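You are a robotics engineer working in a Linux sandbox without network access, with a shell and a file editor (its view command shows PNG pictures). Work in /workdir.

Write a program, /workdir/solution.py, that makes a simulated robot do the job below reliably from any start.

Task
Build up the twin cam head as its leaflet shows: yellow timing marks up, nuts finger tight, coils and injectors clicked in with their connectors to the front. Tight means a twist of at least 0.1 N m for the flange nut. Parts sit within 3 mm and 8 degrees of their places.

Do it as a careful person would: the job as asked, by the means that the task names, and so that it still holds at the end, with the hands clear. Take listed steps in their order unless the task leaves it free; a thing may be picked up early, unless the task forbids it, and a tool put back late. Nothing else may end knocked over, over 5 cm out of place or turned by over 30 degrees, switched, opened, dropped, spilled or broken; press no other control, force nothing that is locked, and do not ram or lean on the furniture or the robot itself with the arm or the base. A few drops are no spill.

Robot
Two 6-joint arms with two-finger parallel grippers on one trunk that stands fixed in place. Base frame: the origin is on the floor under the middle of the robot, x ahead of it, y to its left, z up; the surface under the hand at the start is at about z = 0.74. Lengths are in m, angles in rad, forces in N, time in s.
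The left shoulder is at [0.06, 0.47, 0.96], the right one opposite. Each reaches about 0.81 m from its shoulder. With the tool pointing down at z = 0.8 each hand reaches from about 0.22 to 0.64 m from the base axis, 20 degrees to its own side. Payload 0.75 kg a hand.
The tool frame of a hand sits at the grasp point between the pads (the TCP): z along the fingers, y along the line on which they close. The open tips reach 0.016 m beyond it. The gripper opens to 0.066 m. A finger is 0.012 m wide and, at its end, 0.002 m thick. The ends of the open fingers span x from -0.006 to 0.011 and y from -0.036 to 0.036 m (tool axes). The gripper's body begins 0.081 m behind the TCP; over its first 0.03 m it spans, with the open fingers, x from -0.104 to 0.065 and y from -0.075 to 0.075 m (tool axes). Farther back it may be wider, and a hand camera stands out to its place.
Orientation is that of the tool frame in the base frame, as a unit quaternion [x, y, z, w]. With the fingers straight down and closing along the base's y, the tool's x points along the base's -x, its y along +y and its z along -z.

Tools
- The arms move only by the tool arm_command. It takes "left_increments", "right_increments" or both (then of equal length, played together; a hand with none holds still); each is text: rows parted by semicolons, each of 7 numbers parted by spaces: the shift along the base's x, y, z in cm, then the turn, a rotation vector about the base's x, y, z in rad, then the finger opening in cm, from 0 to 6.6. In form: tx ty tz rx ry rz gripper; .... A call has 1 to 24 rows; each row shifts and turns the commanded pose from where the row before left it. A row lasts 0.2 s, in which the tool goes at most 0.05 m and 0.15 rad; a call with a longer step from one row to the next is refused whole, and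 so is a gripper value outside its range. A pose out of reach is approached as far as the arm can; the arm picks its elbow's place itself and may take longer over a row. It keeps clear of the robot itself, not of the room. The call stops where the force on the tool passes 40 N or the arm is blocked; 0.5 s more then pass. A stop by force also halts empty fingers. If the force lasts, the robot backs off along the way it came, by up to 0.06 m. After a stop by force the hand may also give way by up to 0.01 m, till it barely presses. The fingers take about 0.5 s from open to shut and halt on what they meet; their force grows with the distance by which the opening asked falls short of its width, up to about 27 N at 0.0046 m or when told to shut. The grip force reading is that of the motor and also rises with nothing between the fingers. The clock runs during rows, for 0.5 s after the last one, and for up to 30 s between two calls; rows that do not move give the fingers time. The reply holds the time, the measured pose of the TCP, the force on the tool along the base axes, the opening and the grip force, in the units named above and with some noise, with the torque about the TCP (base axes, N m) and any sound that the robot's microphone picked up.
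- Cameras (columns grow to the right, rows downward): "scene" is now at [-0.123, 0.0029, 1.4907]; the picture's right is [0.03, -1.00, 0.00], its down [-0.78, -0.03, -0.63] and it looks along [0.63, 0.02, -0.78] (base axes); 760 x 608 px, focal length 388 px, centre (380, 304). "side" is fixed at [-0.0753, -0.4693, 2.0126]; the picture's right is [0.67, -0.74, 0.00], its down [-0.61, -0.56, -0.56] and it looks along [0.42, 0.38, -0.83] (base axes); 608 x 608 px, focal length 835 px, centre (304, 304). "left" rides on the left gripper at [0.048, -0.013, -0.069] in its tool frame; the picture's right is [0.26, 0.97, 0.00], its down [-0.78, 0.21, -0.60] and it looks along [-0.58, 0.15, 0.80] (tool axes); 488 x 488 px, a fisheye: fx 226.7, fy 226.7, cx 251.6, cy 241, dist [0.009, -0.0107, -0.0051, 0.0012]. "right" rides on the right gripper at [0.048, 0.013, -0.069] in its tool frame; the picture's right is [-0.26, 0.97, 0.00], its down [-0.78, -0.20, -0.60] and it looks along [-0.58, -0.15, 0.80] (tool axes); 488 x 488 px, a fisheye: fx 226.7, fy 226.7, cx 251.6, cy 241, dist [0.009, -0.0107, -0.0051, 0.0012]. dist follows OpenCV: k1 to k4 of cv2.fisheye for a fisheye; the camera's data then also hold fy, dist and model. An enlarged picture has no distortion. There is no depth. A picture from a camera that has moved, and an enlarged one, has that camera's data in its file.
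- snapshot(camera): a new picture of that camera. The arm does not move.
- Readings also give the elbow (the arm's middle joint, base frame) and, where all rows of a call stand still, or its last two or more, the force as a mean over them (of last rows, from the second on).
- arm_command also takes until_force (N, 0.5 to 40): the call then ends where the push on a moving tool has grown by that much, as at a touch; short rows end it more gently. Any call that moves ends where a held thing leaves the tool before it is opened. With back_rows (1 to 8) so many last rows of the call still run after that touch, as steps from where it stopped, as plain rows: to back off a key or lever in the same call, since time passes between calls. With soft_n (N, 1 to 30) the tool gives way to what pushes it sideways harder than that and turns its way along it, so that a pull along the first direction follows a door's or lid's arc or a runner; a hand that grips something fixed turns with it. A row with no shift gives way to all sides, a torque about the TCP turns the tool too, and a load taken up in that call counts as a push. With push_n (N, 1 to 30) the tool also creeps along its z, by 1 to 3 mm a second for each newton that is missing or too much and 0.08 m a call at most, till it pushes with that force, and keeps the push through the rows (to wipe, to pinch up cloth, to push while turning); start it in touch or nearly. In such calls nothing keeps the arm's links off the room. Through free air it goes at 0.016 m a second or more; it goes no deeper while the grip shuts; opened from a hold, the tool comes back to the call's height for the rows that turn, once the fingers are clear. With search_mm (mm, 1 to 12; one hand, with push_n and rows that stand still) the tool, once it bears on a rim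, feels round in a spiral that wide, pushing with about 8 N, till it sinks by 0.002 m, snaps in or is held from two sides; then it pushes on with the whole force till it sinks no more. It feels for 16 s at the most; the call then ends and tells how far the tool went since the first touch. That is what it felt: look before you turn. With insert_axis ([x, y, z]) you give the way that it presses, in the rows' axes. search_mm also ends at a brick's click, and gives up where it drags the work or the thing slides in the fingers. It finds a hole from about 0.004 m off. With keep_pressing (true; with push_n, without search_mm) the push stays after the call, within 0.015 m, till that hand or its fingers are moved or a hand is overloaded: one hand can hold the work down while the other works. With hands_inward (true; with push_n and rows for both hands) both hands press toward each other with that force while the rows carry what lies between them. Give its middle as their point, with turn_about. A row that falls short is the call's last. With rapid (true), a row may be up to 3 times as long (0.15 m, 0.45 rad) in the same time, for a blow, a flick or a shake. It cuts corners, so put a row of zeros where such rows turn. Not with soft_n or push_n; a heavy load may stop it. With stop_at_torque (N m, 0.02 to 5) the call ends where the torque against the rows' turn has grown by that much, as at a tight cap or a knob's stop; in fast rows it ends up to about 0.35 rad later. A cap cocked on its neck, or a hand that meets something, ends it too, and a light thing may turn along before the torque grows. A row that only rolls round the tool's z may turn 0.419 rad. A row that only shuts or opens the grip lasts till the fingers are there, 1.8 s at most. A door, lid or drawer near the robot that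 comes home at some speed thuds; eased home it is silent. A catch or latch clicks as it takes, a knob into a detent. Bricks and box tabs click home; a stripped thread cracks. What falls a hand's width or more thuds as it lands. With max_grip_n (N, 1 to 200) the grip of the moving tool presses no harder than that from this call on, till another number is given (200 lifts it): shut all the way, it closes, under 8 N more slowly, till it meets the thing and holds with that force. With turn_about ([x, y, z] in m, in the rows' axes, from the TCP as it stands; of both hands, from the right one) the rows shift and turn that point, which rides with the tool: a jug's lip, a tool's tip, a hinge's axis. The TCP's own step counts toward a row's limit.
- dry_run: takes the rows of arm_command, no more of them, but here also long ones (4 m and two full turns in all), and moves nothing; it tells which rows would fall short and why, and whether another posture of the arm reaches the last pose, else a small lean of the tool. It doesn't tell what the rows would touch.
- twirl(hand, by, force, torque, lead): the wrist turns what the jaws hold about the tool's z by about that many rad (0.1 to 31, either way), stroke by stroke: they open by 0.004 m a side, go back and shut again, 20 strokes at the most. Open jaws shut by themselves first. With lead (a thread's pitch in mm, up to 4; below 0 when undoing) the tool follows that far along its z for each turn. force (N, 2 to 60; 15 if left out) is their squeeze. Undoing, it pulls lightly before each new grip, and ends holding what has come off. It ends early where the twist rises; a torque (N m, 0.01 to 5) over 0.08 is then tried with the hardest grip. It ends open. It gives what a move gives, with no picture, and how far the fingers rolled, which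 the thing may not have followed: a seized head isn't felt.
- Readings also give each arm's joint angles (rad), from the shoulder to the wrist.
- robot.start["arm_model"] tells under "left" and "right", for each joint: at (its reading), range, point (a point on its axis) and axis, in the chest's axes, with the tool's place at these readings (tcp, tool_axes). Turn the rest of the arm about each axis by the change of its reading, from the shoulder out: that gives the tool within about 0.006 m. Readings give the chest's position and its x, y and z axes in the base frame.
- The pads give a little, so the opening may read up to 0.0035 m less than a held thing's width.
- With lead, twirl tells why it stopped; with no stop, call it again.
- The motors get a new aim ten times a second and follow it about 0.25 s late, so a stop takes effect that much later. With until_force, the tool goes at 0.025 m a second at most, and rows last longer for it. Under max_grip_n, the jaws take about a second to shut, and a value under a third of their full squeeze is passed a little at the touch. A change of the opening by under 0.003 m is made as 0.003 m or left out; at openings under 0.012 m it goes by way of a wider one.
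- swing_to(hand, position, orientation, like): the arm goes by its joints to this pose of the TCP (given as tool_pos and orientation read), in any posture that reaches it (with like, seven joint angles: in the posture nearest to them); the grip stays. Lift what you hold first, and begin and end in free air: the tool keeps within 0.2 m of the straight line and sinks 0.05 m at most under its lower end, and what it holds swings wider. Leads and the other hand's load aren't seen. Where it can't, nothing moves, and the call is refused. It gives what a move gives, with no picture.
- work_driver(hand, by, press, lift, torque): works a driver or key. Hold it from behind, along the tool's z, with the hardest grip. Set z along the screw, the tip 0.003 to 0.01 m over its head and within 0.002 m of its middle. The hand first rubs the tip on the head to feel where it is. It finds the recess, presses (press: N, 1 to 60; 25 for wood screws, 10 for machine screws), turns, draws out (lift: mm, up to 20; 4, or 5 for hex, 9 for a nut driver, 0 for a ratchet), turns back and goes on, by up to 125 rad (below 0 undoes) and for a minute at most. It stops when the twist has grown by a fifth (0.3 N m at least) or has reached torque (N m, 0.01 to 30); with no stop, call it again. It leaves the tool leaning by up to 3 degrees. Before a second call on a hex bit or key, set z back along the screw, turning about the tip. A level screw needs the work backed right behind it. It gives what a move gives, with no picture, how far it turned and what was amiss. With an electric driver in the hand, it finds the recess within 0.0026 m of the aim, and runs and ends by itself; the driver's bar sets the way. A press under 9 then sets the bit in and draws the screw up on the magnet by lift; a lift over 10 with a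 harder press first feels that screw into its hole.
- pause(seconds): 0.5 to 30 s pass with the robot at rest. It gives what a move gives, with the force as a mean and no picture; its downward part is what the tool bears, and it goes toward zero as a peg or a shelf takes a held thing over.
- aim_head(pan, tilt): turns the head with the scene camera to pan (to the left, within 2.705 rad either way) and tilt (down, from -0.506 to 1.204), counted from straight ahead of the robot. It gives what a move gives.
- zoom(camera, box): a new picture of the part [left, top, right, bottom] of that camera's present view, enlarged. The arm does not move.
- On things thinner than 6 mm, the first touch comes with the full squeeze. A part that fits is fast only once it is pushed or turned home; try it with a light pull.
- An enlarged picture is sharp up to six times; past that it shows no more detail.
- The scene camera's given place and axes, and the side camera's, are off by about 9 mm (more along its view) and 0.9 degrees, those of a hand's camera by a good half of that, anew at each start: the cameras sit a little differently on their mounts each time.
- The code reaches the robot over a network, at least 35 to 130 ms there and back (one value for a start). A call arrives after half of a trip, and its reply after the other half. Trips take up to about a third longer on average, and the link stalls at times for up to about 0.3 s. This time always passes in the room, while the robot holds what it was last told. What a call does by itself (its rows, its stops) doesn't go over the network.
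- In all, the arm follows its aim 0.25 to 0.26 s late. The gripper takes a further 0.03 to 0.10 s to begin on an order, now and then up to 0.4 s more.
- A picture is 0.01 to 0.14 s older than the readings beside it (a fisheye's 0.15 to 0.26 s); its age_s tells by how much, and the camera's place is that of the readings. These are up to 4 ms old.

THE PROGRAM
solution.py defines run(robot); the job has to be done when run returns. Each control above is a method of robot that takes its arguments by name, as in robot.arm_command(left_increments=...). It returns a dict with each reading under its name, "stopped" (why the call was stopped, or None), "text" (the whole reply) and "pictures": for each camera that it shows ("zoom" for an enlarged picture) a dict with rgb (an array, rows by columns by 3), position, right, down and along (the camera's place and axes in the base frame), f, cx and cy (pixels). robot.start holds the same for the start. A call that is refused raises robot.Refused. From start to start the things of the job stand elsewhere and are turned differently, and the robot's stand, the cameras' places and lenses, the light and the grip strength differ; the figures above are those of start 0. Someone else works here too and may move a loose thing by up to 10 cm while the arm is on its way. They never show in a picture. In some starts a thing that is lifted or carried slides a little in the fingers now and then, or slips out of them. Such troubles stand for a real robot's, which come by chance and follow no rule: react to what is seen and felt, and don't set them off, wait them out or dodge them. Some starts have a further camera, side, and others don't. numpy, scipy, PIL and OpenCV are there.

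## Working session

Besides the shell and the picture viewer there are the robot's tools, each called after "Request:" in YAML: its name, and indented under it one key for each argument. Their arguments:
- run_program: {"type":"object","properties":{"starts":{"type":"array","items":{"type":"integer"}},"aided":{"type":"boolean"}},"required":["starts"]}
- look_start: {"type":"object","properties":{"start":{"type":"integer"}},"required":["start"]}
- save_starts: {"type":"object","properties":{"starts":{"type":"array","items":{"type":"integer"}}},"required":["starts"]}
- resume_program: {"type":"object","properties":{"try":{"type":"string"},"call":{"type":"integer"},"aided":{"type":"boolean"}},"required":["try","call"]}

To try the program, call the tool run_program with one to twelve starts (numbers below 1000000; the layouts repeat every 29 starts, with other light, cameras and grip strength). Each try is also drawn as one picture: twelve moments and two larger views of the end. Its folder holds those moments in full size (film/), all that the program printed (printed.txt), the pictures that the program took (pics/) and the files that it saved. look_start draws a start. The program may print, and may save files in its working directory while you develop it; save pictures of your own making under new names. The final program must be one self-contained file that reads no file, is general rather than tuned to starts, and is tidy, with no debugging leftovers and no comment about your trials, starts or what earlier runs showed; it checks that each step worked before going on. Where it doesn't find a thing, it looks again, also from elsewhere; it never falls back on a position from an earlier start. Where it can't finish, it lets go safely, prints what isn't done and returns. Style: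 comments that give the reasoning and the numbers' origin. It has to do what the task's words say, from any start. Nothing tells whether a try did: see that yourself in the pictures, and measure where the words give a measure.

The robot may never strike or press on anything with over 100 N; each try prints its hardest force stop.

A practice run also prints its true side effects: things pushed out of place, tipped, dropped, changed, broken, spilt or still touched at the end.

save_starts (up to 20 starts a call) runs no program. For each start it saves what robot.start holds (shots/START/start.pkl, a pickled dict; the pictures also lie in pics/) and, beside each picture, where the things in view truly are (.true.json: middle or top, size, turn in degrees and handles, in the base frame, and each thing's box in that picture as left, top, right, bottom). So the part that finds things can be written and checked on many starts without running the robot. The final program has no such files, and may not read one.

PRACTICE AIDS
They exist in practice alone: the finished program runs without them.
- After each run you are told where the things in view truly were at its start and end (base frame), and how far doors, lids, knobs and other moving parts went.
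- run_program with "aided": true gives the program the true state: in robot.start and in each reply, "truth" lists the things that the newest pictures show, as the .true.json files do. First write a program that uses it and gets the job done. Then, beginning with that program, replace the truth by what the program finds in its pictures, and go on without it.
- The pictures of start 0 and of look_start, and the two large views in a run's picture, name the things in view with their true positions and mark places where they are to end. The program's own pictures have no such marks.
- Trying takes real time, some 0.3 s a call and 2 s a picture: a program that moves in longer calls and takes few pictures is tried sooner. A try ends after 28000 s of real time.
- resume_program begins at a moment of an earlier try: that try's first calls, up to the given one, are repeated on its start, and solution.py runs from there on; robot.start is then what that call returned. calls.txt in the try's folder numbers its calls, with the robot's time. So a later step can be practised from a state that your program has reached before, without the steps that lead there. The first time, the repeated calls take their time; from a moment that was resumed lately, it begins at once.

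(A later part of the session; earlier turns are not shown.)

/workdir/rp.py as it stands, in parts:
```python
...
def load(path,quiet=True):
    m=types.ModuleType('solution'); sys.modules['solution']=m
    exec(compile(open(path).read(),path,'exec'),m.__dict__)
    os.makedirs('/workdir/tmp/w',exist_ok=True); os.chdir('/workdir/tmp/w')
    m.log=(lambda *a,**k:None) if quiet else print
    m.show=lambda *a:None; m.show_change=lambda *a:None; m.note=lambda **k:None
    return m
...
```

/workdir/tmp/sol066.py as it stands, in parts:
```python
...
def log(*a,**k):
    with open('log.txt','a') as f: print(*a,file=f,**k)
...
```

```bash
cd /workdir && awk '/===== fit_nut.*attempt 9/{f=1} f' runs/078_start105/log.txt | grep -v guess | cut -c1-200 | head -90; cat logwrap.py | head -80
```

```text
===== fit_nut [ 70. -95. 136.] attempt 9 t 1353.6 call 771
 put down nut 10 [390.   341.13 741.3 ] lean 10 tool [-0.02 -0.61 -0.79]
   sighted left 0 0.68 found 80 surprise 4 [-0.6   0.62  0.72  0.3  -0.03 -0.04] 
  [v071]  look nut marks 0.67 part 0.72 0.71 [ 0.43 -0.01 -0.36 -0.56  1.41 -0.53] hand [ 0.24 -0.21 -0.07 -0.03  0.03 -0.01]
   lower [-0.71 -0.18  5.49  0.04  0.67  0.15] 2.8
   lower [ 0.57 -0.12  4.16  0.11  0.07 -0.04] 3.2
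   lower [ 0.05 -0.92  2.57  0.11  0.    0.06] 2.4
   lower [-1.26 -0.89  0.59  0.18  0.29 -0.14] 3.3
   lower [-0.81 -1.41  0.04  0.01 -0.   -0.2 ] 4.9
   seam [836.  282.7] [ 76.  282.7] 885.3 885.3 [760 608]
   changed nut [389.19 338.59 747.7 ] 0.95
== checkpoint case787 call 787
   sighted left 0 0.87 found 104 surprise 1 [-0.35  0.05 -0.11 -0.06 -0.15 -0.01] 
   sighted left 0 0.63 found 291 surprise 1 [-0.51 -0.62  0.07  0.05  0.16 -0.1 ] 
   [site796]   trials 0.64 0.23 0.51 0.11 0.17 0.29 0.11 0.07
  [v072]   site [382.93 333.88 754.  ] 23 -> 0.64 [388.43 339.13 746.16] lean 0
  FOUND nut 0.64 False [388.43 339.13 746.3 ] z [0. 0. 1.] 
 strokes (np.float64(-0.008999999999999984), 58) 38.0
 grasp nut left merit inf tool [ 0.81  0.   -0.59] [4.28 0.   7.74]
 grasp nut left merit 0.44 tool [ 0.81  0.   -0.59] [4.28 0.   7.74]
 grasp nut left merit 0.44 tool [ 0.81  0.   -0.59] [4.28 0.   7.74]
 grasp nut right merit -1.04 tool [ 0.  0. -1.] [0.  0.  5.5]
 righting nut left -2 360 204 merit 0.55 tool [ 0.26  0.46 -0.85] closing [ 0.87 -0.5   0.  ] at [0.75 0.43 5.62] lean 0
   sighted left 0 0.97 found 86 surprise 3 [ 0.49  0.69 -0.06  0.18 -0.23  0.2 ] 
  [v073]  look nut marks 0.97 part 0.56 0.53 [ 0.35 -0.19 -0.01  0.02  0.04 -0.09] hand [ 0.04  0.   -0.01 -0.01  0.01 -0.  ]
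  at [ 0.58 -0.32 -0.02  0.15  0.11 -0.73]
  grip 13.9 [ 0.51 -0.01 -0.26  0.2   0.07 -0.7 ] 33.1
  lifted [ 1.4   0.48 25.02  0.35 -0.13 -0.62] [ 3.6 -2.6 -5.7] t 1420.2 call 807
 put down nut 2 [390.  340.  739.8] lean 0 tool [-0.53  0.   -0.85]
  [v074]  look nut marks None part 0.76 0.71 [ 1.   -0.12 -1.3  -0.26 -2.01 -0.2 ] hand [0. 0. 0. 0. 0. 0.]
   lower [ 1.72 -0.39  5.11 -0.51 -1.16  0.01] 0.3
   lower [ 2.47 -0.59  2.41 -0.57 -1.53 -0.  ] 2.8
   lower [ 1.98 -0.67 -0.74 -0.48 -0.91 -0.03] 1.9
   lower [ 1.76 -0.63 -1.26 -0.43 -0.85 -0.06] 5.2
   seam [836.  282.7] [ 76.  282.7] 885.3 885.3 [760 608]
   changed nut [391.76 339.37 746.3 ] 0.92
  [v075]  spot nut 0.54 [ 0.51 -0.12  0.   -0.01 -0.   -0.44]
== checkpoint case823 call 823
   sighted left 0 0.88 found 108 surprise 1 [-0.17 -0.13  0.07 -0.04 -0.18 -0.03] 
   sighted left 0 0.66 found 305 surprise 3 [-0.63 -0.11  0.24  0.04  0.26 -0.18] 
   [site832]   trials 0.64 0.10 0.20 0.12 0.44 0.17 0.12 0.12
  [v076]   site [385.92 333.17 754.  ] 23 -> 0.65 [391.97 338.79 746.07] lean 0
  FOUND nut 0.65 False [391.97 338.79 746.3 ] z [0. 0. 1.] 
 grasp nut left merit 0.45 tool [ 0.81  0.   -0.59] [4.28 0.   7.74]
 grasp nut left merit 0.45 tool [ 0.81  0.   -0.59] [4.28 0.   7.74]
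   sighted left 0 0.67 found 59 surprise 1 [ 0.05  0.17  0.03 -0.13 -0.19 -0.09] 
  [v077]  look nut marks 0.66 part 0.70 0.66 [ 0.25 -0.18 -0.04  0.02  0.03  0.37] hand [-0.07 -0.13  0.12  0.07  0.06  0.03]
  at [-0.23  0.14  1.1  -0.02 -0.52  0.42]
  grip 12.2 [-0.32  0.14  1.09 -0.01 -0.51  0.42] 33.1
  lifted [-0.54 -0.29 25.49 -0.23 -0.6   0.49] [ 5.3 -5.1 -4.9] t 1484.4 call 844
   sighted left 0 0.73 found 184 surprise 26 [-0.7   1.62  1.4   0.04  0.03  0.15] 
  [v078]  look nut marks 0.73 part 0.63 0.64 [ 0.23  0.15  0.12 -0.15 -1.04  1.14] hand [ 0.03 -0.05  0.08 -0.16 -0.03 -0.14]
  go miss [ 0.49 -0.92  3.23 -0.3  -0.08 -0.1 ]
   poised [0.54 0.48 2.81]
   LOST nut [653.09  19.95 874.79  -0.18  -0.49 -37.69] stopped in row 5 (left hand): the held thing left the tool; the commanded pose is now the measured one thud t 1505.3
TROUBLE the nut slipped out of the fingers 
===== fit_nut [ 70. -95. 136.] attempt 10 t 1505.3 call 856
 strokes (np.float64(-0.008499999999999983), 57) 38.0
   sighted left 0 0.76 found 204 surprise 13 [ 0.68 -1.06 -0.79 -0.12  0.11 -0.08] 
  [v079]  look nut marks 0.68 part 0.18 0.18 [-0.2  -0.05 -8.72 -0.03 -0.02  7.22] hand [-0.01 -0.05  0.11 -0.05 -0.06 -0.07]
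   sighted left 0 0.74 found 260 surprise 8 [-0.18 -1.1  -0.51  0.1   0.   -0.03] 
  [v080]  look nut marks 0.75 part 0.22 0.30 [ -0.02   0.07 -11.83  -0.    -0.01   8.54] hand [-0.17  0.02  0.17 -0.05 -0.13 -0.05]
   sighted left 0 0.69 found 377 surprise 11 [ 1.03  0.77 -0.29  0.08  0.25 -0.08] 
  [v081]  look nut marks 0.68 part 0.22 0.22 [ -0.    -0.78   5.69  -0.01   0.   -31.51] hand [ 0.05  0.03  0.14 -0.03  0.1  -0.02]
   sighted left 0 0.72 found 267 surprise 24 [ 0.82  1.4   0.76 -0.53 -0.02  0.14] 
  [v082]  look nut marks 0.73 part 0.09 0.14 [ -0.06   0.01  -9.47   0.    -0.02 -14.93] hand [-0.06  0.01  0.24  0.14  0.01  0.05]
   sighted left 0 0.70 found 273 surprise 50 [-0.79 -2.56 -0.34  0.72 -0.12 -0.15] 
  [v083]  look nut marks 0.66 part 0.13 0.12 [-0.04 -0.19  5.49  0.01 -0.   41.22] hand [-0.14 -0.04  0.23 -0.03 -0.05 -0.09]
TROUBLE the nut is not on its stud 
===== fit_nut [ 70. -95. 136.] attempt 11 t 1526.9 call 875
   seam [836.  282.7] [ 76.  282.7] 885.3 885.3 [760 608]
== checkpoint case879 call 879
   sighted right 0 0.72 found 568 surprise 6 [-0.09 -0.04 -1.29  0.07 -0.06 -0.03] 
   sighted right 0 0.71 found 558 surprise 4 [ 0.72 -0.36  0.59 -0.01 -0.15 -0.12] 
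   [site888]   trials 0.00 0.05 0.07 0.01 0.00 0.02 0.02 0.04
  [v084]   site [533.32  -5.71 854.  ] 22 -> 0.00 [527.47   0.33 844.55] lean 91
   sighted left 0 0.73 found 591 surprise 65 [ 1.84  3.12  0.51 -0.23 -0.06  0.07] 
   sighted left 0 0.72 found 692 surprise 31 [-1.66 -1.34 -0.59  0.56 -0.   -0.11] 
   [site899]   trials 0.01 0.02 0.01 0.00 0.00 0.02 0.00 0.00
  [v085]   site [530.76  43.54 862.  ] 33 -> 0.00 [510.05  15.79 870.69] lean 84
   sighted left 0 0.71 found 342 surprise 6 [ 0.93 -0.47 -0.31 -0.17 -0.05  0.22] 
   sighted left 0 0.68 found 366 surprise 5 [-0.8  -0.08 -0.18  0.2  -0.1   0.01] 
   [site911]   trials 0.02 0.00 0.00 0.00 0.00 0.01 0.00 0.00
  [v086]   site [652.9   16.81 882.  ] 20 -> 0.00 [651.03  16.78 871.12] lean 113
   sighted left 0 0.75 found 733 surprise 81 [ 2.4   3.39  0.67 -0.19  0.04 -0.01] 
   sighted left 0 0.70 found 610 surprise 23 [-1.68 -1.09  0.43  0.27 -0.07 -0.02] 
   [site923]   trials 0.06 0.04 0.00 0.08 0.05 0.01 0.02 0.01
  [v087]   site [515.67 135.01 858.  ] 24 -> 0.00 [516.46 132.06 871.31] lean 139
   sighted left 0 0.71 found 714 surprise 143 [ 2.25  5.3   0.63 -0.26  0.09 -0.12] 
   sighted left 0 0.73 found 596 surprise 48 [-1.56 -2.75 -0.23  0.19  0.01  0.08] 


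# ---- development only
import pickle, time, traceback
np.set_printoptions(precision=2, suppress=True, linewidth=200)
LOG=[]
class Logged:
    def __init__(s,robot): s._r=robot; s.start=robot.start; s.Refused=robot.Refused; s.n=0; s.add('start',{},robot.start)
    def add(s,name,kw,r):
        d={k:v for k,v in r.items() if k not in('pictures',)}; d['call']=name; d['kw']=kw; d['n']=s.n
        d['pictures']={k:{a:b for a,b in p.items() if a!='rgb'} for k,p in r.get('pictures',{}).items()}
        LOG.append(d)
    def __getattr__(s,name):
        f=getattr(s._r,name)
        def call(**kw):
            r=f(**kw); s.n+=1; s.add(name,kw,r); return r
        return call
def log(*a,**k):
    with open('log.txt','a') as f: print(*a,file=f,**k)
def note(**kw): LOG[-1].setdefault('notes',{}).update(kw)
def run(robot):
    try: experiment(Logged(robot))
    except Exception: print(traceback.format_exc())
    finally: pickle.dump(LOG,open('log.pkl','wb')); import resource; u=resource.getrusage(0); log('PEAK MB',u.ru_maxrss//1024,'cpu',u.ru_utime)
class _P(pickle.Pickler):
    def persistent_id(s,o):
        if isinstance(o,Logged): return 'robot'
        if isinstance(o,type) and globals().get(o.__name__) is o and o.__module__==__name__: return 'class '+o.__name__
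    def reducer_override(s,o):
        if type(o).__module__==__name__ and not isinstance(o,(type,Logged)) and hasattr(o,'__dict__') and not callable(o): return (object.__new__,(type(o),),_gs(o) if isinstance(o,View) else o.__dict__)
        return NotImplemented
def checkpoint(cell,name):
    with open('ck_%s.pkl'%name,'wb') as f: _P(f).dump((cell,cell.robot.n))
    log('== checkpoint',name,'call',cell.robot.n)

def _ss(s,d): s.__dict__.update(d); s.fields={}
View.__setstate__=_ss
def restore(robot,path):
    class U(pickle.Unpickler):
        def persistent_load(s,p): return robot if p=='robot' else globals()[p[6:]]
    cell,robot.n=U(open(path,'rb')).load(); return cell
```

```bash
cd /workdir && python3 - <<'E'
import pickle,numpy as np
np.set_printoptions(precision=3,suppress=True,linewidth=200)
L=pickle.load(open('runs/078_start105/log.pkl','rb'))
for d in L:
    if 686<=d['n']<=701 or 647<=d['n']<=668:
        kw=d['kw']; rows=[np.array(r.split(),float) for r in kw.get('left_increments','').split(';') if r]
        print(d['n'],d['call'],len(rows),np.sum(rows,0)[:6] if rows else '',np.array(d['left_tool_pos'])*1000,np.array(d['left_joint angles']),d['left_force'],(d.get('stopped') or '')[:90], 'SHORT' if 'out of reach' in d.get('text','') else '')
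d=[d for d in L if d['n']==691][0]
print(d['kw']['left_increments'].replace(';','\n')); print(d['text'])
E
```

```text
Traceback (most recent call last):
  File "<stdin>", line 7, in <module>
KeyError: 'left_tool_pos'
```

```bash
cd /workdir && cat > tmp/cl.py <<'E'
import pickle,numpy as np,sys
np.set_printoptions(precision=3,suppress=True,linewidth=200)
L=pickle.load(open(sys.argv[1]+'/log.pkl','rb')); side=sys.argv[2]; a,b=int(sys.argv[3]),int(sys.argv[4])
for d in L:
    if a<=d['n']<=b and side+'_tool_pos' in d and d['call']!='pause':
        kw=d['kw']; rows=[np.array(r.split(),float) for r in kw.get(side+'_increments','').split(';') if r]
        print(d['n'],len(rows),np.sum(rows,0)[:6].round(2) if rows else '',(np.array(d[side+'_tool_pos'])*1000).round(1),np.array(d[side+'_joint angles'])[[0,1,3,4,5,6]],d[side+'_force'],(d.get('stopped') or '')[:90], 'SHORT' if 'out of reach' in d.get('text','') else '')
for n in sys.argv[5:]:
    d=[d for d in L if d['n']==int(n)][0]
    print(d['kw'][side+'_increments'].replace(';','\n')); print(d['text'])
E
python3 tmp/cl.py runs/078_start105 left 647 668;python3 tmp/cl.py runs/078_start105 left 686 701 691
```

```text
648 5 [-0.45 -0.66 -0.13  0.02  0.02  0.01] [665.1  37.2 893.2] [ 0.618  1.117  0.49   0.017  0.698 -0.068] [-14.7, 10.7, 0.5]  
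649 3 [ 0.09  0.01 -0.5   0.    0.    0.  ] [663.9  35.1 889.5] [ 0.621  1.133  0.469  0.016  0.71  -0.065] [-19.2, 13.1, 2.3]  
650 3 [0.37 0.46 0.33 0.   0.   0.  ] [663.4  34.9 889.7] [ 0.62   1.138  0.456  0.026  0.724 -0.075] [-18.3, 13.1, 0.5]  
651 4 [-0.   -0.    0.09  0.    0.    0.  ] [664.   35.2 889.3] [ 0.62   1.138  0.457  0.026  0.721 -0.073] [4.5, -3.9, 5.3]  
652 3 [0.24 0.17 0.45 0.   0.   0.  ] [662.3  34.4 890. ] [ 0.62   1.152  0.422  0.031  0.756 -0.079] [-21.3, 13.8, 0.1]  
653 4 [ 0.02 -0.02  0.05  0.    0.    0.  ] [662.6  34.7 889.7] [ 0.62   1.152  0.422  0.03   0.754 -0.077] [-4.2, 0.6, 3.1]  
654 4 [ 0.01 -0.02  0.04  0.    0.    0.  ] [661.8  34.1 889.9] [ 0.621  1.164  0.393  0.031  0.78  -0.079] [-22.4, 14.2, 1.1]  
655 8 [ 0.48  0.23  1.36 -0.02 -0.03  0.02] [674.3  40.1 912. ] [ 0.609  1.131  0.421  0.009  0.717 -0.061] [-13.8, 9.3, 0.0]  
659 10 [ 0.27  0.06  4.63 -0.06 -0.09 -0.  ] [679.   40.2 940.8] [ 0.604  1.054  0.518  0.017  0.613 -0.065] [16.9, -12.4, -1.0]  
660 24 [-27.26  31.89 -10.1   -0.1    0.1    2.25] [405.9 359.6 873.2] [ 0.653  0.595  1.653 -0.661  1.642  2.452] [1.2, 0.1, 2.4]  
661 6 [ 0.52 -0.32 -7.74 -0.   -0.01 -0.01] [407.5 359.4 792.9] [ 0.653  0.78   1.639 -0.668  1.504  2.559] [-4.6, 4.2, 2.5]  
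665 6 [-0.48 -0.05 -0.5   0.02  0.02 -0.  ] [405.7 360.3 788.7] [ 0.656  0.806  1.625 -0.672  1.527  2.559] [-3.0, 3.0, 3.3]  
666 3 [ 0.21  0.34 -0.56  0.    0.    0.  ] [406.2 360.3 783.4] [ 0.656  0.817  1.625 -0.674  1.513  2.559] [-3.3, 1.6, 2.4]  
667 3 [ 0.32 -0.37 -0.37  0.    0.    0.  ] [409.2 357.6 777.8] [ 0.656  0.84   1.6   -0.674  1.513  2.559] [-4.8, 3.9, 3.3]  
668 3 [ 0.26 -0.28 -0.33  0.    0.    0.  ] [411.7 355.7 774.8] [ 0.658  0.852  1.583 -0.674  1.517  2.559] [-3.0, 1.4, 3.0]  
686 3 [-0.05  0.06 -0.18  0.    0.    0.  ] [419.5 343.  763.7] [ 0.572  0.703  1.698 -0.494  1.19  -0.716] [0.5, -0.6, 2.3]  
687 3 [0. 0. 0. 0. 0. 0.] [419.3 343.3 763.5] [ 0.572  0.705  1.698 -0.494  1.192 -0.716] [-3.7, 2.2, 4.7]  
688 7 [ 0.07 -0.14  3.31 -0.01 -0.   -0.  ] [418.6 343.8 787.5] [ 0.572  0.649  1.702 -0.485  1.243 -0.742] [6.7, -2.7, -4.6]  
689 23 [-0.91  0.6  -1.62  0.03 -0.01  1.01] [412.2 350.7 833.6] [ 0.363  0.654  1.489 -0.068  1.588 -0.185] [-5.6, 2.2, -0.4] stopped in row 21 (left hand): the force on the tool passed its limit at 55 N (the reading 
690 7 [ 0.26 -0.07  2.59 -0.01 -0.01 -0.  ] [412.3 350.2 852.1] [ 0.363  0.627  1.471 -0.068  1.637 -0.187] [-0.5, -0.2, -3.1]  
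691 11 [-0.59 -0.24 -8.48  0.04  0.04  0.  ] [414.8 349.9 833.7] [ 0.365  0.651  1.487 -0.072  1.576 -0.182] [1.6, -1.2, 0.0] stopped in row 9 (left hand): the force on the tool passed its limit at 55 N (the readings 
692 7 [ 0.26 -0.07  2.59 -0.01 -0.01 -0.  ] [414.7 349.7 852.5] [ 0.365  0.621  1.473 -0.072  1.623 -0.183] [-0.8, 0.1, -4.0]  
693 12 [-0.86 -0.16 -8.51  0.04  0.05  0.  ] [411.3 351.  836.8] [ 0.365  0.653  1.484 -0.072  1.604 -0.188] [-6.4, 3.8, -0.7] stopped in row 10 (left hand): the force on the tool passed its limit at 64 N (the reading 
694 7 [ 0.26 -0.06  2.59 -0.01 -0.01 -0.  ] [411.6 351.1 854.7] [ 0.365  0.625  1.47  -0.072  1.651 -0.19 ] [-1.0, 0.2, -4.6]  
695 10 [-0.5  -0.29 -8.8   0.03  0.03  0.01] [410.6 349.2 834.3] [ 0.372  0.646  1.499 -0.073  1.58  -0.176] [-3.8, 1.0, -0.8] stopped in row 8 (left hand): the force on the tool passed its limit at 45 N (the readings 
696 7 [ 0.26 -0.07  2.58 -0.01 -0.01 -0.  ] [409.9 349.  852.8] [ 0.372  0.614  1.487 -0.072  1.627 -0.176] [-0.1, -0.5, -3.4]  
697 11 [-0.43 -0.08 -8.55  0.03  0.05  0.01] [407.9 349.7 837.9] [ 0.372  0.653  1.485 -0.072  1.618 -0.166] [-0.9, 0.3, -0.7] stopped in row 8 (left hand): the force on the tool passed its limit at 40 N (the readings 
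698 7 [ 0.26 -0.06  2.58 -0.01 -0.01 -0.  ] [407.7 349.8 857.6] [ 0.372  0.623  1.47  -0.072  1.67  -0.173] [-0.8, 0.1, -4.5]  
699 10 [-0.15 -0.15 -8.9   0.01  0.02 -0.  ] [411.7 349.3 835.3] [ 0.368  0.653  1.487 -0.07   1.593 -0.173] [-1.3, 0.5, -1.3] stopped in row 8 (left hand): the force on the tool passed its limit at 47 N (the readings 
700 7 [ 0.26 -0.06  2.59 -0.01 -0.01 -0.  ] [411.6 349.2 853.7] [ 0.368  0.625  1.47  -0.07   1.644 -0.176] [-0.4, 0.9, -4.1]  
701 11 [-0.54 -0.1  -8.65  0.03  0.04 -0.  ] [407.3 348.9 778.2] [ 0.377  0.782  1.482 -0.075  1.504 -0.159] [-6.1, 2.1, 2.8]  
0.02493 0.00304 0.41228 0.00240 0.00429 0.00250 0.00000
-0.01826 0.02526 0.74479 -0.00052 0.00008 0.00083 0.00000
-0.00896 0.01321 0.37244 -0.00025 0.00004 0.00041 0.00000
-0.90386 -0.17041 -1.03881 0.03827 0.04110 0.00023 0.00000
-0.08410 0.03424 -1.42206 0.00065 0.00098 -0.00062 0.00000
0.00763 -0.00260 -2.56462 0.00074 -0.00000 -0.00054 0.00000
0.01001 -0.00231 -2.56240 0.00048 0.00006 -0.00038 0.00000
0.05412 -0.01945 -1.68962 -0.00039 -0.00124 -0.00014 0.00000
0.32587 -0.12415 -0.73498 -0.00359 -0.00902 0.00007 0.00000
0.00000 0.00000 0.00000 0.00000 0.00000 0.00000 0.00000
0.00000 0.00000 0.00000 0.00000 0.00000 0.00000 0.00000
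t: 1226.2
left_tool_pos: [0.4148, 0.3499, 0.8337]
left_orientation: [0.268, 0.921, 0.06, -0.278]
left_force: [1.6, -1.2, 0.0]
left_ft_torque: [0.0, 0.01, -0.01]
left_gripper_width: 0.0122
left_grip_force: 33.1
left_joint angles: [0.365, 0.651, 0.0, 1.487, -0.072, 1.576, -0.182]
left_elbow: [0.2741, 0.3882, 1.162]
right_tool_pos: [0.2976, -0.5493, 0.9955]
right_orientation: [0.023, 0.999, 0.038, 0.029]
right_force: [0.1, -0.5, 0.6]
right_ft_torque: [0.09, 0.09, -0.04]
right_gripper_width: 0.0261
right_grip_force: 0.1
right_joint angles: [-0.394, -0.353, 0.0, 2.152, 0.094, 1.318, -0.372]
right_elbow: [0.016, -0.4521, 1.2619]
left joints allow a turn about the tool's z of: [2.793, -3.142]
chest position: [-0.0, -0.0, 0.96]
chest axes: [[1.0, -0.0001, 0.0], [0.0001, 1.0, 0.0], [0.0, 0.0, 1.0]]
head pan, tilt: [0.0, 0.848]
stops so far: 2, the hardest at 55 N
stopped in row 9 (left hand): the force on the tool passed its limit at 55 N (the readings are from after the stop); the commanded pose is now the measured one
```

```bash
cd /workdir && cat src/f_look.py src/g_tumble.py && python3 - <<'E'
import cv2,numpy as np,glob
ims=[cv2.imread(glob.glob('runs/078_start105/v%03d*'%k)[0]) for k in (58,70)]
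cv2.imwrite('tmp/a.jpg',np.vstack(ims))
E
```

```text
# ---------------------------------------------------------------- looking with a hand's camera

def find_camera_mount(arm):
    """Find the hand's camera from how it sees its own fingers at three openings, and tell whether that worked."""
    shots, given = [], arm.camera.T
    for opening in (66, 40, 20):
        arm.grip(opening)
        picture = arm.robot.zoom(camera=arm.side, box=[130, 130, 370, 370])["pictures"]["zoom"]
        shots.append((View(picture, arm.camera), [Body("finger", f.T, f.shape, arm.hand) for f in arm.fingers]))
    # The given place of the camera lies some 5 mm too near the fingertips, and up to 10 mm off that.
    steps = [shift(*s) for s in itertools.product(np.arange(-12, 12.1, 1.5), np.arange(-12, 12.1, 1.5), range(-8, 19, 2))]
    motions = arm.hand.T @ np.array(steps) @ inv(arm.hand.T)
    best = steps[np.argmax(sum(sweep(view, fingers, motions, 4) for view, fingers in shots))]
    arm.camera.T = inv(best) @ given
    fit = Fit(dict(shots), None, {arm.camera: [3, 3, 3] + [0.5 * DEG] * 3}, doubts=(10, 8, 6, 4, 3, 2, 1.5, 1, 1))
    log('mount %.2f' % fit.quality())
    if fit.quality() < 0.7:
        arm.camera.T = given
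    return fit.quality() >= 0.7


def sight(arm, marks, view):
    """Find the hand from its camera's view of things whose places are known."""
    believed, doubt = arm.hand.T, arm.calibration.doubt(arm.q)
    obstacles = arm.fingers + [arm.held] * bool(arm.held)
    expected = Fit([view], marks, {}, obstacles, (1,)).votes()[1]
    if expected < 60:       # too little of them is in view
        return None
    spread = np.sqrt(np.trace(doubt[:3, :3]))
    for k, widen in enumerate((1, 3) if spread < 10 else (1, 0.5, 0.7, 1.5, 0.3)):
        arm.hand.T = believed
        if spread * widen > 1.8:
            cast_about([view], marks, arm.hand, doubt * widen ** 2, obstacles, tries=3000 + k)
        fit = Fit([view], marks, {arm.hand: doubt * (3 * widen) ** 2}, obstacles, (5, 4, 3, 2, 1.5, 1, 1), {arm.hand: believed})
        # A few far edges would match almost anywhere: the less likely the pose, the more of them must speak for it.
        (found, shown), miss = fit.votes(), to_six(inv(believed) @ arm.hand.T)
        surprise = miss @ np.linalg.solve(doubt + fit.covariance[arm.hand], miss)
        if fit.quality() > 0.55 and shown > 0.6 * expected: log('   sighted', arm.side, k, '%.2f found %.0f surprise %.0f' % (fit.quality(), found, surprise), six(miss), 'REFUSED' * bool(surprise >= 0.3 * found))
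        if fit.quality() > 0.55 and shown > 0.6 * expected and surprise < 0.3 * found:
            return fit
    arm.hand.T = believed
    return None


def likeliest(view, part, doubts, obstacles):
    """Fit a part to a hand's picture.  Where it shows poorly, other guesses get their chance: a wider
    search, other turns of a hexagon, other distances of a held part.  Returns the winning guess and its doubts."""
    guesses, spreads = [(part.T, doubts), (part.T, 9 * doubts)], np.sqrt(np.diag(doubts))
    if spreads[5] > 0.2:
        guesses[1:] = [(part.T @ turn(angle * DEG * Z), doubts) for angle in (-20, 20)]
    if part.parent and spreads[2] > 0.5:
        ray, slid = unit(apply(part.T, part.middle) - view.camera.T[:3, 3]), as_covariance(np.maximum(spreads, part.slid))
        guesses += [(shift(*ray * far) @ part.T, slid) for far in (0, -3, 3, -6, 6)]
    best = (-1.0,)
    for k, (T, spread) in enumerate(guesses):
        part.T = T
        cast_about([view], [part], part, spread, obstacles, blurs=(6, 4, 2), tries=1200)
        quality = Fit([view], [part], {part: spread}, obstacles, (4, 3, 2, 1.5, 1), {part: T}).quality()
        log('   guess', k, '%.2f' % quality)
        best = max(best, (quality - 0.06 * (k > 0), part.T, T, spread), key=lambda b: b[0])
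        if quality > 0.7:
            break
    part.T = best[1]
    return best[2:]


# ---------------------------------------------------------------- finding what has fallen or been moved

class Change:
    """How strongly edges have come or gone between two overviews.  Grain and soft shadows stay under 20."""

    def __init__(self, earlier, latest):
        fine, coarse = (cv2.GaussianBlur(np.float32(latest.rgb) - earlier.rgb, (0, 0), blur) for blur in (1.05, 3))
        self.view, self.strength = latest, cv2.GaussianBlur(np.linalg.norm(fine - coarse, axis=2), (0, 0), 2)

    def at(self, points):
        return sample(self.strength, self.view.project(points))[..., 0]

    def patches(self):
        """The middle pixel of each patch of change, and its half width in mm."""
        mask = cv2.morphologyEx((self.strength > 10).astype(np.uint8), cv2.MORPH_CLOSE, np.ones((5, 5)))
        _, labels, boxes, _ = cv2.connectedComponentsWithStats(mask)
        for k, (left, top, width, height, area) in enumerate(boxes):
            if k and area > 90 and self.strength[labels == k].max() > 20:
                corners = np.array([(left, top), (left + width, top + height)])
                yield corners.mean(0), np.ptp(self.view.on_level(corners, BENCH + 30), axis=0).max() / 2


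def draw_to(points, eye, heights):
    """The points drawn along their lines of sight to these heights."""
    return eye + (points - eye) * (np.expand_dims(heights, -1) - eye[2]) / (points[..., 2:] - eye[2])


def agreed_poses(views, part, middle, loose, others, count):
    """The poses of a part that all the views together speak for most.  Its middle lies within `loose` of the
    first view's line of sight through that point, up to its own size nearer."""
    step, eyes = np.clip(part.reach / 18, 1.2, 3), [view.camera.T[:3, 3] for view in views]
    views, shape = part.sketch(views)
    plans = [Plan(view, middle, loose + part.reach + part.rise, step) for view in views]
    level = plans[0].points[np.linalg.norm((plans[0].points - middle)[..., :2], axis=2) < loose] + middle[2] * Z
    spots = np.array([draw_to(level, eyes[0], middle[2] + rise) for rise in np.arange(-9, part.rise + 4, 1.5 * step)])
    gap = np.array([gaps(layer, others, 60) for layer in spots])
    spots = spots[(gap > -2) & (gap < part.rise)]
    cells = [(draw_to(spots, eye, middle[2]) - middle)[:, :2] / step + plans[0].size // 2 for eye in eyes]
    found = []
    for attitude in part.attitudes() if len(spots) else []:
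        part.T = shift(*middle) @ attitude @ shift(*-part.middle)
        score = sum(sample(plan.scores([Body("", part.T, shape)]).astype(np.float32), at)[:, 0] for plan, at in zip(plans, cells))
        score *= spots[:, 2] - middle[2] + apply(part.T, part.shape.corners)[:, 2].min() > BENCH - 4
        found.append((score.max(), spots[score.argmax()], attitude))
    chosen = []
    for _, spot, attitude in sorted(found, key=lambda option: -option[0]):
        part.T = shift(*spot) @ attitude @ shift(*-part.middle)
        ends = spot + np.outer((-1, 1), apply(attitude, part.reach * part.axis))
        unlike = all(np.abs(ends - e).max() > 5 + part.reach / 10 for e in chosen)
        if len(chosen) < count and unlike and not part.collides(others):
            chosen.append(ends)
            yield part.T


Trial = namedtuple("Trial", "quality evidence T")


def recognise(views, part, middle, loose, others):
    """The best pose near this point for a part that may lie any way up.  Its rolls look much alike; the
    evidence grows with the edges' length too, and so tells the side with more to see from the plain one."""
    def fitted(T, search):
        part.T = T
        if search:
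            cast_about(views, [part], part, doubts, near, blurs=(6, 4), tries=800)
        fit = Fit(views, [part], {part: 2 * doubts} | dict.fromkeys(cameras, (1, 1, 1, 0, 0, 0)), near, (5, 3, 1.5, 1, 1))
        for camera, place in cameras.items():
            camera.T = place
        # The few edges of a mostly hidden thing are too easily found in anything else, and nothing hangs in the air.
        bare = sum(len(e.rows) for e in fit.edges) / max(sum(len(Edges(view, part, [part]).rows) for view in views), 1)
        quality = fit.likeness(part.crisp) * min(1, 0.5 + bare) * (1 if clearance(skin(part), near) < 5 else 0.6)
        quality *= not part.collides(near)
        return Trial(quality, quality * fit.votes()[0] * 0.8 ** sum(not part.agrees(view) for view in views), part.T)

    cameras = {view.camera: view.camera.T for view in views}
    near = [b for b in others if np.linalg.norm(b.T[:3, 3] - middle) < 250 + loose + part.reach]
    doubts = np.r_[1.5, 1.5, 1.5, np.full(3, min(0.1, 2 / part.reach)) + 0.05 * part.axis]
    trials = [fitted(T, True) for T in list(agreed_poses(views, part, middle, loose, near, 8))]
    log('   trials', ' '.join('%.2f' % t.quality for t in trials))
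    best = Trial(0, 0, part.T)
    for trial in sorted(trials, key=lambda trial: -trial.quality)[:3]:
        if trial.quality > max(0.35, best.quality - 0.12):
            for T, search in [(trial.T @ S, False) for S in part.rolls[1:]] + [(None, True)]:
                trial = max(trial, fitted(trial.T if T is None else T, search), key=lambda trial: trial.evidence)
            best = max(best, trial, key=lambda trial: trial.quality * trial.evidence)
    return best
```

View /workdir/tmp/a.jpg

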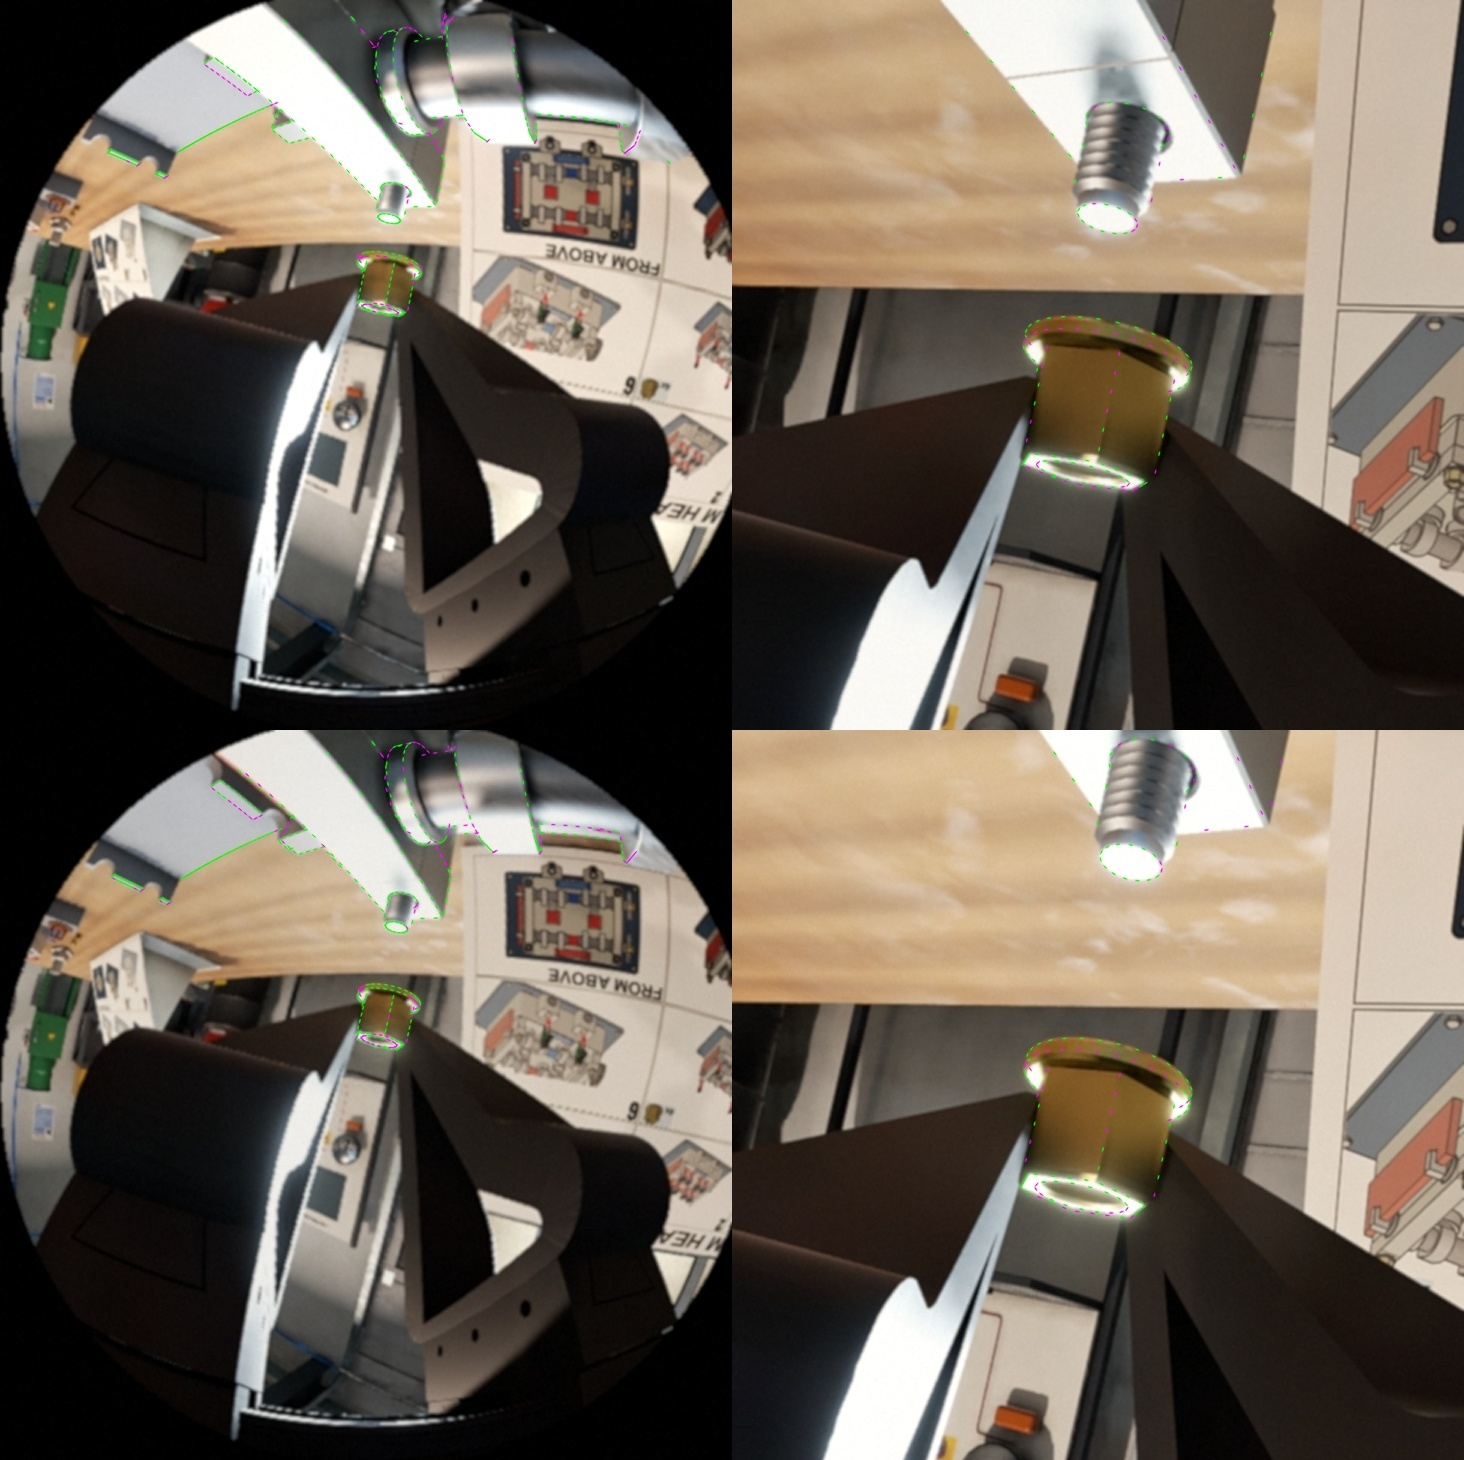

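```bash
cd /workdir && cat > tmp/nutstat.py <<'E'
import glob,re,sys
for f in sorted(sum([glob.glob('runs/%s_*/log.txt'%r) for r in sys.argv[1:]],[])):
    out=[];cur=None
    for l in open(f):
        if l.startswith('====='):
            cur=l.split('attempt')[0] if 'fit_nut' in l else None
            if cur and 'attempt 0' in l: out.append('|')
        if cur:
            if 'ENTER' in l: out.append('E' if 'True' in l else 'x')
            if 'TROUBLE' in l: out.append('<'+l[8:].strip().split('(')[0][4:22]+'>')
            if 'STOPPED' in l: out.append('S'+(re.findall(r'at (\d+) N',l) or ['?'])[0])
            if 'REFUSED' in l: out.append('r')
    if out: print(f[5:-8],''.join(out))
E
python3 tmp/nutstat.py 066 067 068 069 070 071 072 076 077 078
```

```text
066_start101 |E|E|E|E
066_start116 |xE<fingers do not get>|E|rrxE|xE
066_start117 |E|E|<nut is not where i>E|<and can get at the><and can get at the><nut slipped out of><nut is not where i><and can get at the><and can get at the><and can get at the><and can get at the><and can get at the><and can get at the><and can get at the><and can get at the><and can get at the><nut is nowhere to >
066_start118 |E|E|E|E
066_start119 |E|E|E|E
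066_start34 |S40E|E|E|E
066_start89 |xE|E|E|E
066_start90 |E|<nut is not where i>E|E|E
066_start93 |<nut is not where i>E|E|E|E
067_start117 |E|E|E|E
067_start120 |E<fingers do not get>|E|E|E
067_start121 |ES40<fingers missed the>|E|E|E
067_start122 |E|E|E<nut is not on its >E|E
067_start123 |E|E|E|E
067_start124 |E|E|E|E
067_start125 |E|E|E|E
067_start126 |E|E|E|<nut is not where i>E
067_start127 |E|E|E|E
068_start128 |E|E|E<fingers do not get>|E
068_start129 |E|xE|E|E
068_start130 |E|E|E|E
068_start145 |E|E<fingers do not get>|E|E
068_start146 |E|E<nut is not on its >E<nut is not on its >E|E<nut is not on its >E|E
068_start147 |xE|E|E|E
068_start148 |E<fingers do not get>|xxxx<nut does not go in>xE|xE|xE
068_start149 |xE|E|E|E
068_start150 |E|E|E|E
071_start16 |E
071_start18 |<ud is out of reach><ud is out of reach><ud is out of reach><ud is out of reach><ud is out of reach><ud is out of reach><ud is out of reach><ud is out of reach><ud is out of reach><ud is out of reach><ud is out of reach><ud is out of reach><ud is out of reach><ud is out of reach>
072_start18 |E<nut is not on its >Errrrrrrr|E|E|E
076_start16 |S71E|<nut is not where i>E|E|E
076_start24 |E|E|<nut is not where i>E|E
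076_start25 |E|E|E|<nut is not where i>E
076_start26 |E<fingers do not get>|E|xE|E
076_start27 |E|E|E|E
076_start51 |E|E|E|E
076_start54 |rrrE|E|E|E
076_start57 |E|E|E|E
076_start76 |E|E|E|E
077_start25 |E
078_start105 |<left arm is at the>r<ed>S55<left arm was stopp>S55<left arm was stopp>S64<left arm was stopp>S45<left arm was stopp>S40<left arm was stopp>S47<left arm was stopp>x<nut has slid in th><nut slipped out of><nut is not on its >rr<nut is nowhere to ><nut is not on its ><nut is nowhere to >|E|<ed>E|E
078_start44 |x<ed>rrxxE|E|<ed>E|E
078_start46 |E<ed>x<nut has slid in th><nut slipped out of>|E|<ed>E|E
078_start48 |E<ed>E|E|<ed>E|E
078_start49 |E<ed>E|E|<ed>E|E
078_start50 |E<ed>xE<nut has slid in th>E<nut has slid in th><nut has slid in th>xxE|E|<ed>E|E
078_start53 |E<ed>S40E|E|<ed>E|E
078_start55 |E<ed>E|E|<ed>E|E
078_start83 |E<ed>E|E|<ed>E|E
```

```bash
cd /workdir && sed -n 150,375p src/b_vision.py
```

```text
        ahead = np.ones(flat.shape[:-1] + (1,))
        if self.dist is not None:
            angle = seen = np.linalg.norm(flat, axis=-1, keepdims=True)
            for _ in range(6):
                angle = angle + seen - self.bent(angle)
            flat, ahead = unit(flat) * np.sin(angle), np.cos(angle)
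        return unit(np.concatenate([flat, ahead], -1)) @ self.camera.world[:3, :3].T

    def on_level(self, pixels, z):
        """Where these pixels' rays meet the level plane at that height."""
        eye, rays = self.camera.world[:3, 3], self.rays(pixels)
        return eye + rays * (z - eye[2]) / np.minimum(rays[..., 2:], -1e-3)

    def contains(self, pixels, margin=3):
        inside = np.all((pixels > margin) & (pixels < self.size - 1 - margin), -1)
        if self.dist is not None:       # the fisheye's picture is round
            inside &= np.linalg.norm(pixels - self.centre, axis=-1) < 0.49 * self.size[0] - margin
        return inside

    def colours(self, pixels):
        return sample(self.smooth, pixels)


def edge_field(image, blur):
    """Each pixel's edge direction as (cos, sin) of twice its angle, so that clutter sums to zero."""
    gx, gy = (cv2.Sobel(image, cv2.CV_32F, *order) / 8 for order in ((1, 0), (0, 1)))
    field = np.dstack([np.mean(gx * gx - gy * gy, 2), np.mean(2 * gx * gy, 2)])
    return cv2.GaussianBlur(field / (np.mean(gx * gx + gy * gy, 2, keepdims=True) + 30), (0, 0), blur)


def sample(image, pixels):
    flat = np.asarray(pixels, np.float32).reshape(-1, 2)
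    padded = np.resize(flat, (len(flat) // 512 + 1, 512, 2))      # remap wants short sides
    found = cv2.remap(image, padded, None, cv2.INTER_LINEAR, borderMode=cv2.BORDER_REPLICATE)
    return found.reshape(padded.shape[0] * 512, -1)[:len(flat)].reshape(np.shape(pixels)[:-1] + (-1,))


def hidden(points, eye, bodies):
    """Which of these points some solid hides from the eye."""
    result = np.zeros(len(points), bool)
    for body in bodies:
        back = inv(body.world)
        start, local = apply(back, eye), apply(back, points)
        way = local - start
        towards = unit(way)
        for normals, offsets, middle, radius in body.shape.solids:
            miss = np.sum((middle - start) ** 2) - (towards @ (middle - start)) ** 2
            near = np.flatnonzero((miss < radius ** 2) & ~result)
            if len(near):
                rate = way[near] @ normals.T
                cross = (offsets - normals @ start) / np.where(np.abs(rate) < 1e-9, 1e-9, rate)
                enter = np.maximum(np.where(rate < 0, cross, 0).max(1), 0)
                leave = np.minimum(np.where(rate < 0, 1, cross).min(1), 1)
                result[near] = enter < leave
    return result


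def edge_points(body, view, rows):
    """The edge points of these rows of a shape, and their directions, in the room."""
    T = body.world
    points, directions = apply(T, rows[:, :3]), rows[:, 3:6] @ T[:3, :3].T
    if rows[:, 7].any():        # a round face's outline lies where the line of sight grazes it
        to_eye = view.camera.world[:3, 3] - points
        to_eye -= directions * np.sum(to_eye * directions, 1, keepdims=True)
        radius = rows[:, 7:8]
        sine = np.clip(radius / np.maximum(np.linalg.norm(to_eye, axis=1, keepdims=True), 1e-6), -1, 1)
        points = points + radius * (sine * unit(to_eye) + np.sqrt(1 - sine ** 2) * np.cross(directions, unit(to_eye)))
    return points, directions


class Edges:
    """The edges of one body that one view should show, and where the picture has them."""

    def __init__(self, view, body, obstacles):
        self.view, self.body = view, body
        points, _ = edge_points(body, view, body.shape.rows)
        self.index = np.flatnonzero(view.contains(view.project(points)))
        self.index = self.index[~hidden(points[self.index], view.camera.world[:3, 3], obstacles)]
        self.rows = body.shape.rows[self.index]

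    def place(self):
        self.points, directions = edge_points(self.body, self.view, self.rows)
        self.pixels = self.view.project(self.points)
        step = (self.view.project(self.points + 0.1 * directions) - self.pixels) / 0.1
        self.along = unit(step)
        self.across = self.along[:, ::-1] * (1, -1)
        # Points less than 5 px apart tell the same, so they share one vote.
        self.share = np.minimum(np.linalg.norm(step, axis=1) * self.rows[:, 6] / 5, 1)

    def contrast(self, reach):
        """The change of colour across each edge, at whole pixels out to the reach."""
        steps = np.arange(-reach - 1, reach + 2)[None, :, None, None]
        sides = np.array([-1.5, 0, 1.5])[None, None, :, None]
        spots = self.pixels[:, None, None] + steps * self.across[:, None, None] + sides * self.along[:, None, None]
        profile = self.view.colours(spots).mean(2)
        return np.linalg.norm(profile[:, 2:] - profile[:, :-2], axis=2) / np.sqrt(3)

    def match(self, doubt):
        """Pair each point with the picture's clearest edge within about `doubt` pixels."""
        self.place()
        reach = int(2 * doubt) + 2
        c = self.contrast(reach)
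        left, mid, right = c[:, :-2], c[:, 1:-1], c[:, 2:]
        offsets = np.arange(1 - reach, reach) + 0.5 * (left - right) / np.minimum(left - 2 * mid + right, -1e-6)
        strength = np.where((mid >= left) & (mid > right), np.clip((mid - 4) / 20, 0, 1), 0)   # grain reaches 4
        merit = strength * np.exp(-0.5 * np.minimum((offsets / doubt) ** 2, 50))
        best = (np.arange(len(c)), merit.argmax(1))
        self.offset = np.where(strength[best] > 0, offsets[best], 0)
        self.strength = strength[best]
        self.target = self.pixels + self.offset[:, None] * self.across

    def votes(self, within=1.0):
        """How much of the expected edge length was found in place, and how much was expected."""
        return np.sum(self.share * (self.strength > 0.15) * (np.abs(self.offset) < within)), np.sum(self.share)

    @property
    def directions(self):
        """As in an edge field."""
        nx, ny = self.across.T
        return np.stack([nx * nx - ny * ny, 2 * nx * ny], 1)


def as_covariance(doubts):
    doubts = np.array(doubts, float)
    return doubts if doubts.ndim == 2 else np.diag(np.maximum(doubts, 1e-5) ** 2)


class Fit:
    """Moves the free bodies till the edges of the seen bodies lie on those in the pictures.

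    `free` maps a body to its six doubts (shifts along and turns about its own axes) or to their
    covariance, which also tie it to where it was believed to be.  `doubts` is the narrowing
    search in pixels.  With `seen` None, `views` maps each view to the bodies that it shows."""

    def __init__(self, views, seen, free, obstacles=(), doubts=(6, 4, 2.5, 1.5, 1, 1), ties=None):
        self.free = {body: np.linalg.inv(as_covariance(d)) for body, d in free.items()}
        self.ties = {body: body.T.copy() for body in free} | (ties or {})
        shown = views if seen is None else dict.fromkeys(views, seen)
        for i, doubt in enumerate(doubts):
            if i in (0, len(doubts) // 2):
                self.edges = [Edges(view, body, dict.fromkeys([*bodies, *obstacles]))
                              for view, bodies in shown.items() for body in bodies]
                self.edges = [e for e in self.edges if len(e.rows)]
            for e in self.edges:
                e.match(doubt)
            for _ in range(2 if free else 0):
                self.step(doubt)
        for e in self.edges:
            e.match(1.0)

    def step(self, doubt):
        bodies = list(self.free)
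        normal = block_diag(*self.free.values())
        pull = normal @ np.concatenate([to_six(inv(b.T) @ self.ties[b]) for b in bodies])
        for e in self.edges:
            points, _ = edge_points(e.body, e.view, e.rows)
            pixels = e.view.project(points)
            slope = np.stack([np.sum((e.view.project(points + 0.05 * axis) - pixels) * e.across, 1) / 0.05
                              for axis in np.eye(3)], 1)
            miss = np.sum((e.target - pixels) * e.across, 1)
            # An edge's points err together, hence a whole pixel of noise for each.
            weight = e.share * e.strength / (1 + (miss / (0.6 * doubt)) ** 2) / max(1.0, 0.5 * doubt) ** 2
            J = np.zeros((len(points), 6 * len(bodies)))
            for k, b in enumerate(bodies):
                sign = int(e.body.rides_on(b)) - int(e.view.camera.rides_on(b))
                if sign:
                    T = b.world
                    J[:, 6 * k:6 * k + 3] = sign * slope @ T[:3, :3]
                    J[:, 6 * k + 3:6 * k + 6] = sign * np.cross(points - T[:3, 3], slope) @ T[:3, :3]
            normal += J.T @ (J * weight[:, None])
            pull += J.T @ (weight * miss)
        covariance = np.linalg.inv(normal)
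        change = covariance @ pull
        self.covariance = {b: covariance[6 * k:6 * k + 6, 6 * k:6 * k + 6] for k, b in enumerate(bodies)}
        for k, b in enumerate(bodies):
            b.T = b.T @ from_six(change[6 * k:6 * k + 6])

    def votes(self, bodies=None, view=None):
        chosen = [e.votes() for e in self.edges
                  if (bodies is None or e.body in bodies) and view in (None, e.view)]
        return np.sum(chosen, 0) if chosen else np.zeros(2)

    def quality(self, bodies=None, view=None):
        """The share of the expected edges that the pictures show in place."""
        found, expected = self.votes(bodies, view)
        return found / (expected + 3)

    def likeness(self, crisp):
        """The quality, marked down where the pictures' edges run along the expected ones less well than `crisp`.
        Fine clutter, such as the leaflet's drawings, has an edge near every point, but in any direction."""
        agreed = sum(e.share @ np.sum(sample(e.view.field(1), e.pixels) * e.directions, 1) for e in self.edges)
        return self.quality() * np.clip(agreed / (self.votes()[1] + 3) / crisp, 0, 1) ** 3


def sweep(view, bodies, motions, blur, obstacles=()):
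    """How well the picture shows the bodies after each of these small motions in the room."""
    edges = [e for e in (Edges(view, b, list(dict.fromkeys([*bodies, *obstacles]))) for b in bodies) if len(e.rows)]
    if not edges:
        return np.zeros(len(motions))
    for e in edges:
        e.place()
    points, wanted, share = (np.concatenate([getattr(e, name) for e in edges]) for name in ("points", "directions", "share"))
    # 300 points spread evenly along the edges are plenty for a coarse score.
    chosen = np.searchsorted(np.cumsum(share), (np.arange(300) + 0.5) / 300 * share.sum())
    points, wanted = points[chosen], wanted[chosen]
    field, scores = view.field(blur), []
    for part in np.array_split(np.array(motions), len(motions) // 500 + 1):
        moved = points @ part[:, :3, :3].transpose(0, 2, 1) + part[:, None, :3, 3]
        scores.append(np.sum(sample(field, view.project(moved)) * wanted, 2).mean(1))
    return np.concatenate(scores)


def cast_about(views, bodies, mover, doubts, obstacles=(), blurs=(5, 3, 2), tries=2000):
    """Put a body or a camera's carrier in the best of many poses within its doubts.  Each round
    searches more narrowly round the winner of the last."""
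    root = np.linalg.cholesky(as_covariance(doubts))
    random = np.random.default_rng(tries)
    for k, blur in enumerate(blurs):
        steps = random.normal(size=(tries >> k, 6)) @ root.T * 0.4 ** k
        steps[0] = 0
        changes = np.tile(np.eye(4), (len(steps), 1, 1))
        changes[:, :3, :3], changes[:, :3, 3] = rot(steps[:, 3:]), steps[:, :3]
        motions = mover.world @ changes @ inv(mover.world)
        if views[0].camera.rides_on(mover):
            motions = np.linalg.inv(motions)
        mover.T = mover.T @ changes[np.argmax(sum(sweep(view, bodies, motions, blur, obstacles) for view in views))]
```

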